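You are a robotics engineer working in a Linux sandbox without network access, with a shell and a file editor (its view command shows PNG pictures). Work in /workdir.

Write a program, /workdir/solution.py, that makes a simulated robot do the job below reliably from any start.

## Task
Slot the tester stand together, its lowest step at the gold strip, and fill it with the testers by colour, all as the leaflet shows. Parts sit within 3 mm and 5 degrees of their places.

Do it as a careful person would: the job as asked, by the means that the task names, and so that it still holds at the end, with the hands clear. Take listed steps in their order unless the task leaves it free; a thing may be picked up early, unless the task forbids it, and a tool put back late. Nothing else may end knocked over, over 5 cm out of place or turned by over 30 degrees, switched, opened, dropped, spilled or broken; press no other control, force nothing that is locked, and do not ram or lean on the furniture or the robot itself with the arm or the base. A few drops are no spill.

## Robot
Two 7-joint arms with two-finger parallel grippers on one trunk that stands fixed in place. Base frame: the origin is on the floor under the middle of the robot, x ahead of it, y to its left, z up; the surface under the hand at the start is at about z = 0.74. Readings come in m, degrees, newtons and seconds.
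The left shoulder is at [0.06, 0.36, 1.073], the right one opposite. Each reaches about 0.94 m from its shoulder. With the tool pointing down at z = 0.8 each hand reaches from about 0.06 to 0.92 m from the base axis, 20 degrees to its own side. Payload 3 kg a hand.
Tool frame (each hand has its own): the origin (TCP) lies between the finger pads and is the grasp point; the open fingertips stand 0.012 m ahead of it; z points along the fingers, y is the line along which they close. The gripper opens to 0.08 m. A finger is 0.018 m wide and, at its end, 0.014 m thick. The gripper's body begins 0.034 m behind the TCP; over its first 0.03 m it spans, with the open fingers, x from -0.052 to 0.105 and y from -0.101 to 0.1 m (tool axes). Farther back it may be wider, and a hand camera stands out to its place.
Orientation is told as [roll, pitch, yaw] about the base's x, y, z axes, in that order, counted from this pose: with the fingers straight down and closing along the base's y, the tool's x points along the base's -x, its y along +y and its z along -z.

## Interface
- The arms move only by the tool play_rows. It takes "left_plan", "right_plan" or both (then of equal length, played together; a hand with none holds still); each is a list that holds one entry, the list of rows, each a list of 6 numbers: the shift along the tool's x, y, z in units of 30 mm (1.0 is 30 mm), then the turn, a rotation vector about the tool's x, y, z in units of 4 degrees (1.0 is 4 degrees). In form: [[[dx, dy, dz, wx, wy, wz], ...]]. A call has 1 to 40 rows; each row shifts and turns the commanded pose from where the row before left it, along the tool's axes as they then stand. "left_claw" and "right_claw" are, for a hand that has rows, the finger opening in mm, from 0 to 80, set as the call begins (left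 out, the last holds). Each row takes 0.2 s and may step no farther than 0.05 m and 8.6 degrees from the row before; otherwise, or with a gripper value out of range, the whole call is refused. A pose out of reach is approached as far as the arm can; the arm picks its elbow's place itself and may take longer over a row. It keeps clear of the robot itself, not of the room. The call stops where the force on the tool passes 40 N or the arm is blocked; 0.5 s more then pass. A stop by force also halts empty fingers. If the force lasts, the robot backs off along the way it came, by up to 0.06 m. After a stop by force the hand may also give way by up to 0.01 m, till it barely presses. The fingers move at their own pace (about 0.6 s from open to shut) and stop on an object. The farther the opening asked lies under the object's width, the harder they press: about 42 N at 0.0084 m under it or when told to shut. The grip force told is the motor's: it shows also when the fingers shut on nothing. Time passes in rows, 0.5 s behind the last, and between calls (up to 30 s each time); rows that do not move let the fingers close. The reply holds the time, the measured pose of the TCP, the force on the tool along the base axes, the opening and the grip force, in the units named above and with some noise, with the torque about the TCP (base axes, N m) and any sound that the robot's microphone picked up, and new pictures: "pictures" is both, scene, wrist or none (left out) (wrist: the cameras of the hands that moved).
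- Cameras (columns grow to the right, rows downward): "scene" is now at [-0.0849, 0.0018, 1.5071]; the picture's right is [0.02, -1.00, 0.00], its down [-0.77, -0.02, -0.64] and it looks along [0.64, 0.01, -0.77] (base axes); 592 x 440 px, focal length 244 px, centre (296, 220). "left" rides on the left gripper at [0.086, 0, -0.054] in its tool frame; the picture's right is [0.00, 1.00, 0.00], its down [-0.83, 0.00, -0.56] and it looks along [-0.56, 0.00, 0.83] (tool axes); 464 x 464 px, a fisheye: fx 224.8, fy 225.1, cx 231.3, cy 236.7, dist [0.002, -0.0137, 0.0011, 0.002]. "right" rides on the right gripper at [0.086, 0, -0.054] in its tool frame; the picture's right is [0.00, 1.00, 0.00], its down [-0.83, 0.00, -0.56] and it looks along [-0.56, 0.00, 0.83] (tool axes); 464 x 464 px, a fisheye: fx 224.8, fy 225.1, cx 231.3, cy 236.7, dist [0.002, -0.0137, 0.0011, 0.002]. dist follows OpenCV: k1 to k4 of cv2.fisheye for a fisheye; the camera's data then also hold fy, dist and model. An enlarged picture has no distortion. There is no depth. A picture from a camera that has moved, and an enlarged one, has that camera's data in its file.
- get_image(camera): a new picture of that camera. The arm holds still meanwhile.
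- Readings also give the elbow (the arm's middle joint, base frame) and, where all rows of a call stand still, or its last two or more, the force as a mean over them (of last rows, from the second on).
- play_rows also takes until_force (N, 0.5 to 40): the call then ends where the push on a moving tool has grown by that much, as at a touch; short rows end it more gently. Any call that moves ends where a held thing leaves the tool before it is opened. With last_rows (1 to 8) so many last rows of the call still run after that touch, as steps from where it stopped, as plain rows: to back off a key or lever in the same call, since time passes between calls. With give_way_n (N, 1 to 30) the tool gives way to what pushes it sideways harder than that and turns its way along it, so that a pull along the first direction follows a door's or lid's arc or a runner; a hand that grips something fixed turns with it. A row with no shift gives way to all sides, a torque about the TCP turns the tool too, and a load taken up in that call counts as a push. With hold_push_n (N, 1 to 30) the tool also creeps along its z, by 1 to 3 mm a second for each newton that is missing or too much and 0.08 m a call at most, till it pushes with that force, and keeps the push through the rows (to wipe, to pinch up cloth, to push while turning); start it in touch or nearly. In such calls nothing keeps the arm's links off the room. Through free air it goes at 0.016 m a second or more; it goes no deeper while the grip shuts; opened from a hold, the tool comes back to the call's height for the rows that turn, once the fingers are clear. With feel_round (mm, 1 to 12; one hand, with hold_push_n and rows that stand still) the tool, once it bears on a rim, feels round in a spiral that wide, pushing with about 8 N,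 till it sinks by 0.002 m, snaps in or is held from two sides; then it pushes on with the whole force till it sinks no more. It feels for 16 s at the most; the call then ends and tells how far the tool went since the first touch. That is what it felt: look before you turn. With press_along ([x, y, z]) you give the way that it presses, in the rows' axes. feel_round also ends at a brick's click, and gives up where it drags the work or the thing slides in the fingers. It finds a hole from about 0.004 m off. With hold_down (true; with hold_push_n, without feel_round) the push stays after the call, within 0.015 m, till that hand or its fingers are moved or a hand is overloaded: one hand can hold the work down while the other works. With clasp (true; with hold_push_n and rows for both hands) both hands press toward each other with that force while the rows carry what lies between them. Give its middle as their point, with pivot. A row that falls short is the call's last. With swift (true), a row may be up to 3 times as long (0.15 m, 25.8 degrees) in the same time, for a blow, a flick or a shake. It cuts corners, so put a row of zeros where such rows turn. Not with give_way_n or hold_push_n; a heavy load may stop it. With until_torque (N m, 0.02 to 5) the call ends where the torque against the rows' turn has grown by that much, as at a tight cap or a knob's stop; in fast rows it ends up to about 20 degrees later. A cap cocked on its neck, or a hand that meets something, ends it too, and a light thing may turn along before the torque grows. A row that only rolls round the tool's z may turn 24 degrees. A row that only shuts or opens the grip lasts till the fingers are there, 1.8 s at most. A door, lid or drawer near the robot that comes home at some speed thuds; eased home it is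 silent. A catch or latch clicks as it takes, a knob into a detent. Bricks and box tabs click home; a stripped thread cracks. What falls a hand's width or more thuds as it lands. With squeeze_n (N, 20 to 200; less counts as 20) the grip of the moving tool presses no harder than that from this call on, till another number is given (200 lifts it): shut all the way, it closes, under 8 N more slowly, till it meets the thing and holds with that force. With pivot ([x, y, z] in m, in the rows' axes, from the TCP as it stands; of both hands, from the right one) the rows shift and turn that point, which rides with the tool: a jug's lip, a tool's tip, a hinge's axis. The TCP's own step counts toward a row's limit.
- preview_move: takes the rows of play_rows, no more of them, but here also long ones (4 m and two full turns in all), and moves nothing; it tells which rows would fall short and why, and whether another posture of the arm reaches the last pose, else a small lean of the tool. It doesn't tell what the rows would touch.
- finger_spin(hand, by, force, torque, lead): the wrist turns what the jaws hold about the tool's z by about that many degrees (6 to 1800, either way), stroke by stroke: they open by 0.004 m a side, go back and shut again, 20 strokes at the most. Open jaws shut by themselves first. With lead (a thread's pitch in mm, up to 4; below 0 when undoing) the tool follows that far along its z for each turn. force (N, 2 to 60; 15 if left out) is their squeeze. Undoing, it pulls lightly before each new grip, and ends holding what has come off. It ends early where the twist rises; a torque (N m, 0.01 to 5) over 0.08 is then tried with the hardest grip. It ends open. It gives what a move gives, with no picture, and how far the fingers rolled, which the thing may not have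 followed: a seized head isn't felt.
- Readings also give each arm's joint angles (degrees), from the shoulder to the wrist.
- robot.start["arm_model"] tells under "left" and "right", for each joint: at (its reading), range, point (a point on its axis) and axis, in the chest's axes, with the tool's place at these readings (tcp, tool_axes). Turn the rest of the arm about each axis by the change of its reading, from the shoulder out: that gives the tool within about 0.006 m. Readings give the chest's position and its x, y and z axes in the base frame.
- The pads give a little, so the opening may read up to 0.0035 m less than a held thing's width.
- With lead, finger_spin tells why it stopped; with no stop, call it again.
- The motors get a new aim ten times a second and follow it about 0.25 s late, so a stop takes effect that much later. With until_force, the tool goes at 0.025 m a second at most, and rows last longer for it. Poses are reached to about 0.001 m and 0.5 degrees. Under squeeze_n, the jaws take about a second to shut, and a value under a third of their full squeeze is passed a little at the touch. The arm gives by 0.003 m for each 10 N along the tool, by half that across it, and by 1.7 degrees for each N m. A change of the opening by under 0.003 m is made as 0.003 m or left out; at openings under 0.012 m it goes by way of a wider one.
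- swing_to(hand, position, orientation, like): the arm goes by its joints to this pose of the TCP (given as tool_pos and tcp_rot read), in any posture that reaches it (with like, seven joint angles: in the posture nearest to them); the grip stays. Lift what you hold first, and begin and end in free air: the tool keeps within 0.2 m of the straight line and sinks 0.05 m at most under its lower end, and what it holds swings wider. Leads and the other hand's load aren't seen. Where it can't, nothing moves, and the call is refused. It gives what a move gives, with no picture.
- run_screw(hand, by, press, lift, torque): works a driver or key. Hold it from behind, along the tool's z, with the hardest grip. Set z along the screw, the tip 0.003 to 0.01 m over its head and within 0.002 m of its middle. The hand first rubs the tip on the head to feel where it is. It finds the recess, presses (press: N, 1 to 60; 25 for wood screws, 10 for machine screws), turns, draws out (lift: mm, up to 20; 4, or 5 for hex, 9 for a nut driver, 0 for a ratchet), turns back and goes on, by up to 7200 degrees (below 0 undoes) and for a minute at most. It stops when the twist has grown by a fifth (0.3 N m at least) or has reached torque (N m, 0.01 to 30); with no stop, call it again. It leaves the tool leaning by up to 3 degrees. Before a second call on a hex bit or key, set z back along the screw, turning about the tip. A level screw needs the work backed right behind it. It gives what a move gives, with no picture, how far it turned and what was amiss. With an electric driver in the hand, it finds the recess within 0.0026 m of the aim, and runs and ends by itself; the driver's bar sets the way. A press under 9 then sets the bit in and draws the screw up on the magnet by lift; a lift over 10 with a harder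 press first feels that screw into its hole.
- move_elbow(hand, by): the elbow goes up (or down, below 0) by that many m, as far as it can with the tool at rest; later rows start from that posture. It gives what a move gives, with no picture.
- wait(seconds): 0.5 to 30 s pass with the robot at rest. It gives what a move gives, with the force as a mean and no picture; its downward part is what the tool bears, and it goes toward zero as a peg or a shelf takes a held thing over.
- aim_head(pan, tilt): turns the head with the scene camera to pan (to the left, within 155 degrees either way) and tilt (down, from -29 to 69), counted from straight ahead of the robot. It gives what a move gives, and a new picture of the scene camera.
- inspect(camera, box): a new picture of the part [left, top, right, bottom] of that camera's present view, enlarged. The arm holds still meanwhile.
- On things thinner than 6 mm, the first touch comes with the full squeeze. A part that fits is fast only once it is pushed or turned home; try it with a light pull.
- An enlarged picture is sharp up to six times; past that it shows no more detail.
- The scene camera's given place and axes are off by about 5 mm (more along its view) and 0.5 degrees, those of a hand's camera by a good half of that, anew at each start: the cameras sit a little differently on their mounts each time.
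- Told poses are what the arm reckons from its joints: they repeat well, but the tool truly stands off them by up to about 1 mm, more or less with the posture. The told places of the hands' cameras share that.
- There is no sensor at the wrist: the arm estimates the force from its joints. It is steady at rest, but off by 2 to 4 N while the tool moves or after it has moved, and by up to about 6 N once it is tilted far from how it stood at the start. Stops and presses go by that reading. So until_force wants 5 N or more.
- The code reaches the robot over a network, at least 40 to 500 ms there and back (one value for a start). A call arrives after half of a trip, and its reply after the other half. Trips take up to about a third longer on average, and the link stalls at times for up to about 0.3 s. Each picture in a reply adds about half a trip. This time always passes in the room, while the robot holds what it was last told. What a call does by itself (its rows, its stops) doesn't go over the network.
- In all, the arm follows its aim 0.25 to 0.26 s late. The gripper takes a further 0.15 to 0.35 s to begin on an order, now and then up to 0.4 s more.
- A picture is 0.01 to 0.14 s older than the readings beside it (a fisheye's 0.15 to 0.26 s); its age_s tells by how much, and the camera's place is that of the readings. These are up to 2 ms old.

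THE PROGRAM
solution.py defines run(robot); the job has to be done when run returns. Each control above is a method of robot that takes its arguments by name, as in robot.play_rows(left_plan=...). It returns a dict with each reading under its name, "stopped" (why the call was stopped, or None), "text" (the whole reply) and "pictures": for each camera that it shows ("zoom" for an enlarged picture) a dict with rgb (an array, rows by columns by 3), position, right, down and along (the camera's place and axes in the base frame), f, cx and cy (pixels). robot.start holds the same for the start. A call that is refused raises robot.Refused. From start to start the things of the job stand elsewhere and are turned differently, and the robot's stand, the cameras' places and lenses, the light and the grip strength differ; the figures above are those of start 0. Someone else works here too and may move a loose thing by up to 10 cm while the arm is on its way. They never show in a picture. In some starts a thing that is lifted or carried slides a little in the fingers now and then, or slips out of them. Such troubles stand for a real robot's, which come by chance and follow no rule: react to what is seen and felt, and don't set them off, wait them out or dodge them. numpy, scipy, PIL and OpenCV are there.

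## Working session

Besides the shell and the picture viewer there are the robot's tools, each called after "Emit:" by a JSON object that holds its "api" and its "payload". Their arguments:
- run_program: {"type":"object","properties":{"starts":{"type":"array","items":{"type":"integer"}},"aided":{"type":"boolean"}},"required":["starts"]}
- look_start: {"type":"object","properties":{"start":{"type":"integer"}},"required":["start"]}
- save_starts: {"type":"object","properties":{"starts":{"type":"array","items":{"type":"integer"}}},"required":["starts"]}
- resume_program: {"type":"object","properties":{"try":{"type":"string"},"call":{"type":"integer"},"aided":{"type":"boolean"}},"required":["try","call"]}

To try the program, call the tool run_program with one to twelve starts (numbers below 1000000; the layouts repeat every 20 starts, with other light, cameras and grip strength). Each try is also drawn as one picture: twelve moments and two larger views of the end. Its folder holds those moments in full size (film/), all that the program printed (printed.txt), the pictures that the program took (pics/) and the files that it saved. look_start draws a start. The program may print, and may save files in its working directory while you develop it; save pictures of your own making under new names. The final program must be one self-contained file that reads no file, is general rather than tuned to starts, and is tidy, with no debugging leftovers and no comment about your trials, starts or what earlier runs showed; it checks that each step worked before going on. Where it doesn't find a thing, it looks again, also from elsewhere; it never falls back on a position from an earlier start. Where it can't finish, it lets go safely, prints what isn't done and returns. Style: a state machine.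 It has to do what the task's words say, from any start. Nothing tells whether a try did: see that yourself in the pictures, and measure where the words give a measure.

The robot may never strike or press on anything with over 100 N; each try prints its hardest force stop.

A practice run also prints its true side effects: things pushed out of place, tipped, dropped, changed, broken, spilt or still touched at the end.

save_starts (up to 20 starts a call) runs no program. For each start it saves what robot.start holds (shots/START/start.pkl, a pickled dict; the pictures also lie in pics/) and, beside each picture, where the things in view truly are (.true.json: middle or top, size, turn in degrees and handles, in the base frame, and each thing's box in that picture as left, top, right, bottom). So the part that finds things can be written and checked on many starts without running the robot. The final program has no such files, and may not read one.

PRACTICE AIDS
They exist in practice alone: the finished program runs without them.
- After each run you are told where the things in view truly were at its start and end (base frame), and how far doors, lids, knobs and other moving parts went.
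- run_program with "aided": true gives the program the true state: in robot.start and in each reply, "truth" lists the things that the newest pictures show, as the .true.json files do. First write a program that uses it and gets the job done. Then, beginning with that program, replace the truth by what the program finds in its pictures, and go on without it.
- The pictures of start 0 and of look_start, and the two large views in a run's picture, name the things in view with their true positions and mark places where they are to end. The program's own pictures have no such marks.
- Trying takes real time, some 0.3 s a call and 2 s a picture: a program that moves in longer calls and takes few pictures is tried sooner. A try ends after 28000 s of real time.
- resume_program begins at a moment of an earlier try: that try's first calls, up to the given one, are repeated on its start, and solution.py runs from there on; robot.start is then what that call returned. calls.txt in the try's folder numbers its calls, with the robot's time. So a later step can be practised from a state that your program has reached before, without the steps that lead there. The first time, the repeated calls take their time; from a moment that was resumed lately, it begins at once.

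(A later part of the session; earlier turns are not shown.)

View /workdir/runs/058_start396/film.png

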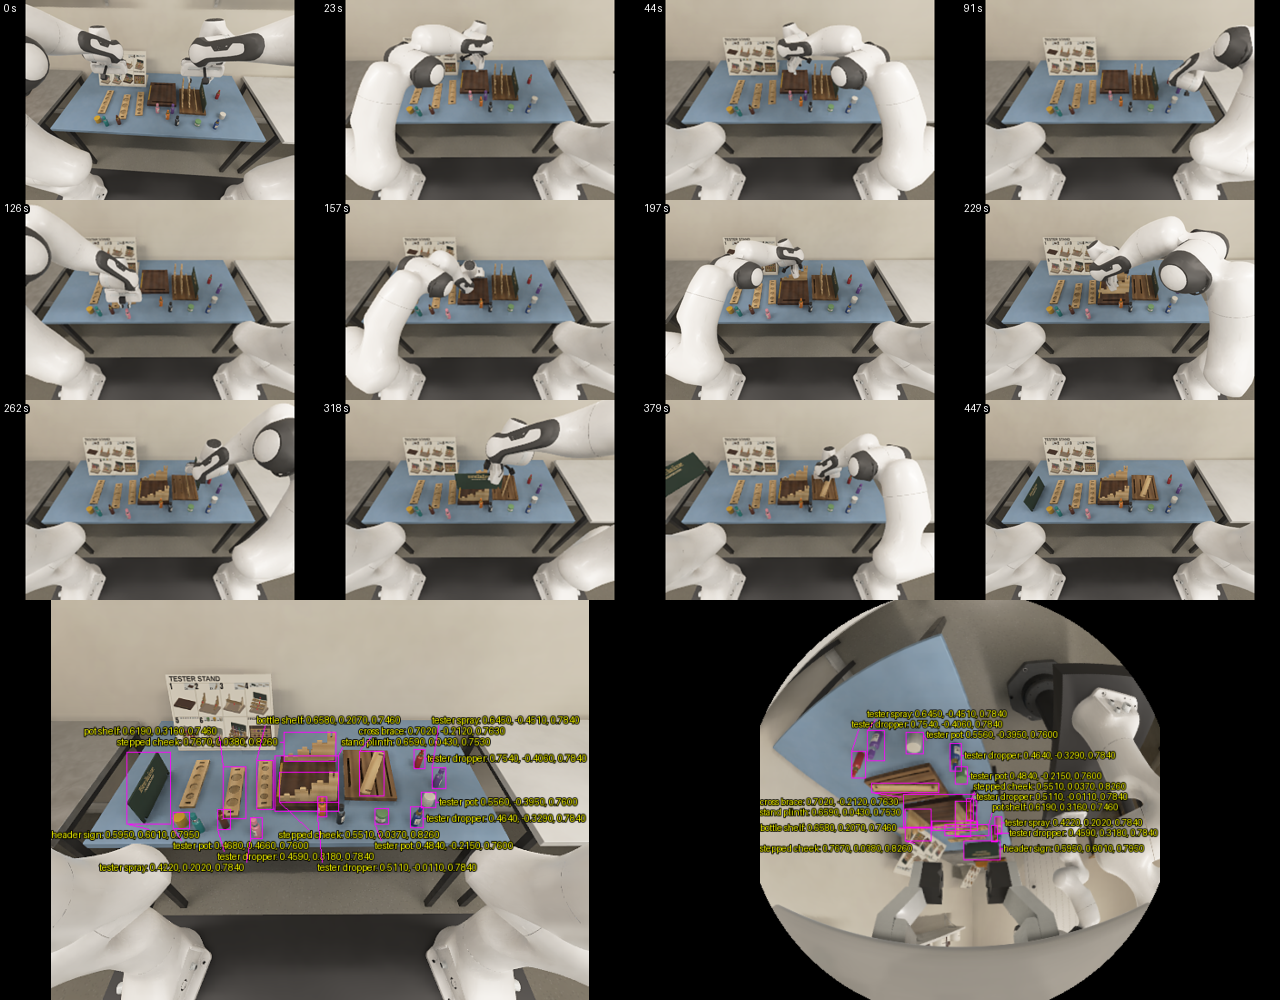

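```bash
cd /workdir; wc -l src/*.py; md5sum solution.py; ls runs | tail -15
```

```text
   100 src/00_head.py
   237 src/10_shapes.py
   252 src/20_vision.py
   176 src/25_finding.py
    93 src/30_kinematics.py
   135 src/40_arms.py
   395 src/50_world.py
   289 src/60_planning.py
   480 src/70_job.py
  2157 total
71ed27258684b382d9217bfefc42b1c8  solution.py
057_start385
057_start386
057_start387
058_start388
058_start389
058_start390
058_start391
058_start392
058_start393
058_start394
058_start395
058_start396
058_start397
058_start398
058_start399
```

```bash
cd /workdir; cat src/70_job.py
```

```text
# ---------------------------------------------------------------------------------------------------
# The job
# ---------------------------------------------------------------------------------------------------

MOST_STEPS = 120    # for the whole job
DRAG_PUSH = 16      # N on the plinth while it is drawn over the table
SEARCH_SPOTS = ((400, -480), (400, 480), (640, -520), (640, 520), (400, -170), (400, 170), (720, -170), (720, 170))
SEARCH_HEIGHT = 270
HOME_WITHIN = 4.0   # how far over its seat a thing may be let go
# For a thing that has caught: its shift in each next try, along it and across it.
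RETRY_SHIFTS = ((0, 0), (0, 0), (0, 1), (0, -1), (1.2, 0), (-1.2, 0), (0, 2), (0, -2), (2.2, 0), (-2.2, 0))


class Job:
    """A state machine: each state is a method that returns the next one."""

    def __init__(self, robot):
        self.link = Link(robot)
        self.left, self.right = self.arms = [Arm(self.link, side) for side in ("left", "right")]
        self.world = World()
        self.planner = Planner(self.world, self.arms)
        self.head_eye = View(robot.start["pictures"]["scene"]).eye
        self.scene_correction = np.eye(4)
        self.plan = None
        self.workplace = None  # where the plinth is to be drawn
        self.surveyed = False
        self.doubted = []      # the testers that were looked at again after the stand was filled
        self.steps = 0

    def run(self):
        state = self.survey
        while state:
            try:
                state = state()
            except (Stopped, self.link.robot.Refused):
                state = self.recover

    # -- States -------------------------------------------------------------------------------------

    def survey(self):
        """Find the things from the head, and set all three cameras right against the plinth."""
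        world = self.world
        whole, *scene = self.scene_views()
        world.table = table_outline(whole)
        for thing in (world.plinth, world.rack, world.leaflet):
            world.find(thing, scene)
        if world.plinth.local is None and not self.look_for([world.plinth]):
            return self.finish
        for arm in self.arms:
            self.calibrate(arm)
        self.scene_correction, _ = fit_camera([scene], world.plinth.pose, (5, 5, 12, 0.5, 0.5, 0.5), 0.3,
                                              world.solids([world.plinth]))
        for thing in world.things[1:]:
            world.find(thing, scene, upright=True)
        self.look_for(world.missing(), from_head=False)
        self.workplace = self.planner.workplace()
        self.surveyed = True
        return self.choose

    def choose(self):
        """Plan the next step."""
        world, planner = self.world, self.planner
        world.note_losses()
        self.plan, waiting = None, world.waiting()
        self.steps += 1
        if self.steps > MOST_STEPS or any(thing.failures >= MOST_FAILURES for thing in waiting):
            return self.finish
        if not waiting:
            return self.review
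        thing, sign, free = waiting[0], world.sign, self.free_arms()
        for held in world.held():
            if held is thing or held is not sign:
                return self.choose_for_held(held, held is thing and self.workplace is None)
        if world.sought():
            return self.search
        if self.workplace is not None:
            way = planner.plinth_way(self.workplace, planner.plan_drag(self.workplace, free)[1])
            return self.take if self.clear(way, 12, world.loose_testers(), free) else self.draw_plinth
        if thing in (world.brace, sign) and sign.parent not in self.arms:  # in the rack, it bars the way to the brace
            self.plan = planner.plan(sign, free, [])
            return self.take if self.plan else self.failed(thing)
        self.plan = planner.plan_seating(thing, free)
        return self.take if self.plan else self.choose_for_barred(thing, free)

    def choose_for_barred(self, thing, free):
        """Plan what has to happen first, where none of the free arms can bring a thing to its seat."""
        world, planner = self.world, self.planner
        others = [tester for tester in world.loose_testers() if tester is not thing]
        self.plan = planner.plan_seating(thing, self.arms, others)
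        if self.plan and self.plan.arm not in free:
            return self.hand_over
        if self.plan:
            return self.take if self.clear(planner.hand_space(self.plan), 30, others, free) else self.failed(thing)
        thing.failures += 1
        room = max(planner.seating_room(thing, arm, [world.plinth.pose])[0] for arm in free)
        if not thing.is_round or room < LEAST_ROOM:
            self.workplace = planner.workplace()
            return self.choose
        if self.set_aside(thing, free):
            return self.take
        reach = planner.plan(thing, free, [], ignoring=others)
        return self.take if reach and self.clear(planner.hand_space(reach), 30, others, free) else self.choose

    def choose_for_held(self, thing, seating):
        """Plan where a thing that is in the fingers goes."""
        planner = self.planner
        fit_to_seat = seating and (thing.is_round or not thing.grip.lying)
        self.plan = planner.plan_held(thing, planner.seat_goals(thing), True) if fit_to_seat else None
        if self.plan:
            return self.put
        thing.failures += seating
        if thing is self.world.sign or thing is self.world.brace and thing.grip.lying:
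            in_other_hand = self.world.children(self.other(thing.parent))
            if not in_other_hand:
                return self.hand_over
            thing = in_other_hand[0]
        self.plan = planner.plan_held(thing, planner.spare_goals(thing), False)
        return self.lay_down if self.plan else self.finish

    def clear(self, space, gap, testers, arms):
        """Plan to set aside the nearest of the testers within gap of the points in space; tells whether one can be."""
        gaps = {tester: clearance(space, moved(tester.shape.solids, tester.pose)) for tester in testers}
        return any(gaps[tester] < gap and self.set_aside(tester, arms, space) for tester in sorted(gaps, key=gaps.get))

    def set_aside(self, thing, arms, keep_clear=()):
        """Plan to put a tester out of the way, or where an arm can take it; tells whether it can be done."""
        self.plan = self.planner.plan(thing, arms, self.planner.spare_goals(thing, keep_clear))
        return self.plan is not None

    def failed(self, thing):
        thing.failures += 1
        if self.plan and self.plan.thing is thing:
            thing.bad_plans += (self.plan,)
        return self.choose

    def search(self):
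        """Look for a thing that is not where it was."""
        thing = self.world.sought()
        for arm in self.arms:
            arm.glide(raised(arm.aim, max(0, TABLE_Z + SEARCH_HEIGHT - arm.aim[2, 3])))
        if not (self.look_for_dropped(thing) or self.look_for([thing])):
            thing.failures += MOST_FAILURES // 3
        return self.choose

    def relocate(self):
        """The plinth or the rack doesn't show where it was: look for both from the head."""
        world, views = self.world, self.scene_views()[1:]
        for base in (world.plinth, world.rack):
            world.find_loaded(base, views, world.measure(base, views))
        return self.failed(self.plan.thing)

    def draw_plinth(self):
        """Draw the plinth over the table by one of its slots, to where all its seats are in reach."""
        world, plinth = self.world, self.world.plinth
        arm, hook = self.planner.plan_drag(self.workplace, self.free_arms())
        plinth.failures += 1
        if not arm or plinth.failures > MOST_FAILURES:
            self.workplace = None
            return self.choose
        hover = raised(plinth.pose @ hook, 110)
        self.park(self.other(arm))
        self.travel(arm, hover)
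        view = arm.look(hover, opening=80)
        shown = world.track_around(self.workplace[:3, 3], view, plinth)
        if shown and distance(raised(plinth.pose @ hook, 110), hover) < 10:
            arm.glide(raised(plinth.pose @ hook, 12), step=25, rest=1)
            arm.glide(raised(plinth.pose @ hook, -3), until_force=8)
            arm.drag((self.workplace - plinth.pose)[:2, 3], DRAG_PUSH)
            plinth.set(shift(*(arm.pose - plinth.pose @ hook)[:2, 3]) @ plinth.pose)
            world.track(plinth, arm.look(raised(arm.aim, 100)))
        self.workplace = self.planner.workplace()
        return self.choose

    def take(self):
        """Look at the thing from close above, grip it and lift it."""
        world, plan = self.world, self.plan
        arm, thing = plan.arm, plan.thing
        self.park(self.other(arm))
        hover = self.hover_over(plan)
        self.travel(arm, hover)
        view = arm.look(hover, opening=plan.grip.opening)
        if not world.track_around(hover[:3, 3], view, thing.parent or thing):
            if thing.parent is world.rack:
                return self.relocate
            thing.forget()
            return self.failed(thing)
        stand = thing.pose
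        if distance(self.hover_over(plan), hover) > 15 or not self.planner.is_clear(plan) or not self.grasp(plan):
            return self.failed(thing)
        arm.glide(raised(arm.aim, 25), step=10)
        if arm.gap < plan.grip.width - 4:  # it has slid down, and hangs by its tip
            self.let_go(plan, stand)
            return self.failed(thing)
        return self.choose if plan.goal is None else self.put if plan.seating else self.lay_down

    def hand_over(self):
        """Pass the held board to the other hand."""
        board = self.world.held()[0]
        giver, taker, opening = board.parent, self.other(board.parent), board.grip.opening + 10
        yaw = 30 if board.grip.lying else 90
        meeting = shift(470, 0, 960) @ turn(z=yaw if giver is self.right else -yaw) @ inverse(board.local)
        self.park(taker)
        self.travel(giver, meeting)
        if not self.world.measure_hold(board, self.with_side_view(giver.look(meeting), giver, board)):
            return self.failed(board)
        plan = Plan(board, taker, board.grips[0], 180)
        hover = self.hover_over(plan)
        self.travel(taker, hover @ shift(z=-60))
        view = taker.look(hover, opening=plan.grip.opening)
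        hand = moved(fingers(giver.gap) + PALM, giver.pose)
        board.set(fit_pose(board.shape, [view], board.pose, (2, 2, 1.5, 0.3, 0.5, 0.5), hand).pose, giver)
        leaver = taker
        if self.grasp(plan):
            giver.set_fingers(opening)
            leaver = giver
        leaver.glide(leaver.aim @ shift(z=-100))
        self.park(leaver)
        return self.choose if leaver is giver else self.failed(board)

    def put(self):
        """Carry the thing over its seat, line it up by the camera, slide it down and let go."""
        world, plan = self.world, self.plan
        arm, thing = plan.arm, plan.thing
        self.park(self.other(arm))
        goal = expected = world.plinth.pose @ plan.goal
        self.travel(arm, raised(goal, thing.depth + 40) @ inverse(thing.local))
        for stage in range(2):
            low = raised(goal, thing.depth + 14) @ inverse(thing.local)
            if stage:
                arm.glide(raised(low, arm.aim[2, 3] - low[2, 3]), raised(low, 20), step=30)
                arm.glide(low, until_force=9)
            view = arm.look()
            if not world.track(world.plinth, view):
                return self.relocate
            if thing is world.brace and world.note_perched(world.cheeks, view):
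                return self.failed(thing)
            if not world.measure_hold(thing, self.with_side_view(view, arm, thing)):
                return self.failed(thing)
            goal = world.measure_seat(thing, plan.goal, view)
            if distance(goal, expected) > 12:
                return self.failed(thing)
        height = self.slide_in(plan, goal)
        if height > HOME_WITHIN:
            thing.catches += 1
            if height < thing.depth:  # set straight again, it comes out without lifting what it is caught in
                arm.glide(raised(goal, height) @ inverse(thing.local), until_force=9)
            arm.glide(raised(arm.aim, thing.depth + 20), step=10)
            return self.failed(thing)
        arm.set_fingers(plan.grip.release)
        thing.parent, thing.local = world.plinth, plan.goal
        return self.check

    def check(self):
        """Back away and see whether the thing stands in its seat."""
        world, plan = self.world, self.plan
        arm, thing = plan.arm, plan.thing
        for _ in range(2):
            view = arm.look(raised(arm.aim, 55), step=20)
            world.track(world.plinth, view)
            fit = world.measure_seated(thing, self.with_side_view(view, arm, thing), thing.pose)
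            if fit.quality > 0.45 and thing.is_seated_at(fit.pose):
                return self.choose
        if fit.quality > 0.45:
            thing.set(fit.pose)
        else:
            thing.forget()
        return self.failed(thing)

    def review(self):
        """Look the filled stand over with all cameras, and go closer to a tester that doesn't show in its seat."""
        world = self.world
        seated = [thing for thing in world.testers if thing.parent is world.plinth]
        for arm in self.arms:
            self.park(arm)
        views = [self.stand_view(arm, seated) for arm in (None, *self.arms)]
        for thing in seated:
            fit = world.measure_seated(thing, views, thing.pose)
            if thing not in self.doubted and not (fit.quality > 0.5 and thing.is_seated_at(fit.pose)):
                self.doubted.append(thing)
                self.plan = plan = self.planner.plan_seating(thing, self.arms, seated)
                if plan:
                    self.travel(plan.arm, raised(world.plinth.pose @ plan.goal @ plan.grip.tool, 45))
                    return self.check
        return self.finish

    def lay_down(self):
        """Set the held thing down on the table."""
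        plan = self.plan
        arm, thing = plan.arm, plan.thing
        self.park(self.other(arm))
        self.travel(arm, raised(plan.goal, thing.depth + 40) @ inverse(thing.local))
        self.world.measure_hold(thing, [arm.look()])
        if arm.is_empty:
            return self.failed(thing)
        arm.glide(*[raised(plan.goal, thing.depth + height) @ inverse(thing.local) for height in (40, 6)], step=30)
        self.let_go(plan, plan.goal)
        return self.choose

    def recover(self):
        """After a stop or a refusal: see what the hands still hold, and start the step anew."""
        self.steps += 5
        self.link.call("wait", seconds=1)  # till the fingers have come to rest
        for arm in self.arms:
            arm.aim = arm.pose
        if self.steps > MOST_STEPS + 20:
            return self.report
        if not self.surveyed:
            return self.survey if self.steps < MOST_STEPS else self.finish
        return self.failed(self.plan.thing) if self.plan else self.choose

    def finish(self):
        """Set down what the hands still hold, and take them away."""
        self.world.note_losses()
        for thing in self.world.held():
            self.plan = self.planner.plan_held(thing, self.planner.spare_goals(thing), False)
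            if self.plan:
                return self.lay_down
        for arm in self.arms:
            self.park(arm)
        return self.report

    def report(self):
        undone = [thing.name for thing in self.world.unseated()]
        print("Not done: " + ", ".join(undone) if undone else "The stand is built and filled.")

    # -- Moves --------------------------------------------------------------------------------------

    def other(self, arm):
        return self.right if arm is self.left else self.left

    def free_arms(self):
        return [arm for arm in self.arms if not self.world.children(arm)]

    def arm_near(self, spot):
        return min(self.free_arms(), key=lambda arm: np.linalg.norm(arm.chain.shoulder[:2] - spot))

    def travel(self, arm, goal):
        """Rise, and swing over to a pose at or above the goal."""
        if distance(arm.aim, goal) > 3 or angle_between(arm.aim, goal) > 2:
            for _ in range(3):  # the arm picks its own posture as it rises, and the swings depend on that
                start, swings = self.planner.route(arm, goal)
                if distance(start, arm.aim) < 2:
                    break
                arm.glide(start)
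            for poses, joints in swings:
                arm.swing(poses, joints)

    def park(self, arm):
        """Take a hand to its own side, from where its camera overlooks the table."""
        side = 1 if arm is self.left else -1
        yaw = 42 if self.world.children(arm) else 72  # a held board hides what lies straight ahead
        pose = tool_pose((360, side * 600, 1130), -side * yaw, 28)
        if distance(arm.aim, pose) > 10:
            self.travel(arm, pose)

    def hover_over(self, plan):
        """The pose over the grip at which the fingertips are well above the thing and any tester."""
        thing = plan.thing
        post = 40 * (thing.shape is CHEEK and not thing.is_lying)  # the fingers go down beside it
        top = max(apply(thing.pose, thing.shape.skin)[:, 2].max() - post, TABLE_Z + 90)
        return raised(plan.pick, top + 30 - plan.pick[2, 3])

    def grasp(self, plan):
        """Go down from the hover and shut the fingers; tells whether they hold the thing."""
        arm, grip, hover = plan.arm, plan.grip, self.hover_over(plan)
        up = np.array([0, 0, 1]) if plan.thing.is_lying else plan.thing.pose[:3, 2]
        arm.glide(hover, shift(*up * min(36, distance(hover, plan.pick))) @ plan.pick, step=25)
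        arm.glide(plan.pick, until_force=10)
        if distance(arm.pose, plan.pick) < 4:
            if arm.set_fingers(0) and abs(arm.gap + 0.8 - grip.width) < 2.5:
                plan.thing.hold(arm, grip, plan.thing.pose @ turn(z=plan.turn))
                return True
            arm.set_fingers(grip.opening)
        arm.glide(hover)
        return False

    def let_go(self, plan, goal):
        """Lower the held thing till it stands on the table, open the fingers and back away."""
        arm, thing = plan.arm, plan.thing
        arm.glide(raised(goal, -4) @ inverse(thing.local), until_force=9)
        # The sign tips over if it has room to lean.
        arm.set_fingers(plan.grip.width + 3 if thing is self.world.sign else plan.grip.release)
        thing.set(goal)
        arm.glide(raised(arm.aim, 55), step=20)

    def slide_in(self, plan, goal):
        """Lower the held thing to its goal; tells how far short of that it stays."""
        arm, thing = plan.arm, plan.thing
        aside = shift(*RETRY_SHIFTS[thing.catches % len(RETRY_SHIFTS)])
        way = [*(thing.entry or [shift(z=thing.depth + 6)]), shift(z=-2.5)]
        way = [goal @ aside @ pose @ inverse(thing.local) for pose in way]
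        arm.glide(way[0], rest=1)
        arm.glide(*way[1:], until_force=14 if thing in self.world.shelves else 9)
        height = self.height_left(arm, thing, goal)
        if HOME_WITHIN < height < thing.depth + 3 and thing.is_round:
            arm.feel_for_pocket()
        elif HOME_WITHIN < height < thing.bite:
            arm.glide(raised(goal, -4) @ inverse(thing.local), until_force=22)
        else:
            return height
        return self.height_left(arm, thing, goal)

    def height_left(self, arm, thing, goal):
        """How far a held thing stands over its goal; a flat part is measured anew, since it may turn in the fingers."""
        if arm.is_empty:
            return np.inf
        if not thing.is_round and not self.world.measure_hold(thing, self.with_side_view(arm.look(), arm, thing)):
            return np.inf
        return thing.height_over(thing.pose, goal)

    # -- Looks --------------------------------------------------------------------------------------

    def head_view(self):
        return View(self.link.call("aim_head", pan=0, tilt=50)["pictures"]["scene"], self.scene_correction)

    def scene_views(self):
        """The head's whole view, and the table's left and right half enlarged, with the arms out of the way."""
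        for arm in self.arms:
            self.park(arm)
        whole = self.head_view()
        halves = [np.array([(200, y, TABLE_Z) for y in ys] + [(950, y, 900) for y in ys])
                  for ys in ((-20, 580), (-580, 20))]
        return [whole] + [self.link.close_up("scene", whole, half) for half in halves]

    def stand_view(self, arm, things, hand=()):
        """The stand and the things, enlarged from afar by an arm's camera or (None) by the head's."""
        whole = arm.look() if arm else self.head_view()
        points = np.concatenate([apply(thing.pose, 1.1 * thing.shape.skin) for thing in (*things, self.world.plinth)])
        return self.world.align(self.link.close_up(arm.side if arm else "scene", whole, points, [*hand, *whole.hand]))

    def with_side_view(self, view, arm, thing):
        """An upright board is edge-on to the hand that works it: add a view from the head or the other hand."""
        if thing not in self.world.racked:
            return [view]
        other, pose = self.other(arm), thing.pose
        eyes = {None: self.head_eye, other: other.pose[:3, 3]}
        looker = max(eyes, key=lambda looker: abs(unit(eyes[looker] - pose[:3, 3]) @ pose[:3, 1]))
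        return [view, self.stand_view(looker, [thing], arm.solids)]

    def look_at(self, arm, point, yaw, height):
        self.park(self.other(arm))
        self.travel(arm, self.planner.viewpoint(arm, point, yaw, height))
        return arm.look()

    def look_for(self, things, from_head=True):
        """Look from the head and then from place after place, till the things are found; tells whether they are."""
        for spot in [None] * from_head + list(SEARCH_SPOTS):
            if all(thing.local is not None for thing in things):
                break
            views = [self.look_at(self.arm_near(spot), spot, 0, SEARCH_HEIGHT)] if spot else self.scene_views()[1:]
            for thing in self.world.missing():
                self.world.find(thing, views, upright=thing.lost_at is None and not thing.failures)
        return all(thing.local is not None for thing in things)

    def look_for_dropped(self, thing):
        """Look from two sides and from the head at where a thing may have landed; tells whether it is found."""
        for pose in self.world.landings(thing):
            arm = self.arm_near(pose[:2, 3])
            views = [self.look_at(arm, pose[:2, 3] + (0, side * 110), -side * 60, SEARCH_HEIGHT) for side in (1, -1)]
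            self.park(arm)
            if self.world.find_dropped(thing, [*views, self.stand_view(None, [self.world.rack])], pose):
                return True
        return False

    def calibrate(self, arm):
        """Set a hand's camera right by looking at the plinth from three sides."""
        plinth = self.world.plinth
        for height in (200, 230, 180):
            shots = [[self.look_at(arm, plinth.pose[:3, 3], yaw, height)] for yaw in (-40, 40, 120)]
            correction, fit = fit_camera(shots, plinth.pose, (4, 4, 4, 0.4, 0.4, 0.4), 8, self.world.solids([plinth]))
            if fit.quality > 0.85:
                arm.camera_correction = correction
                plinth.set(fit.pose)
                return
            self.world.find(plinth, shots[-1])


def run(robot):
    Job(robot).run()
```

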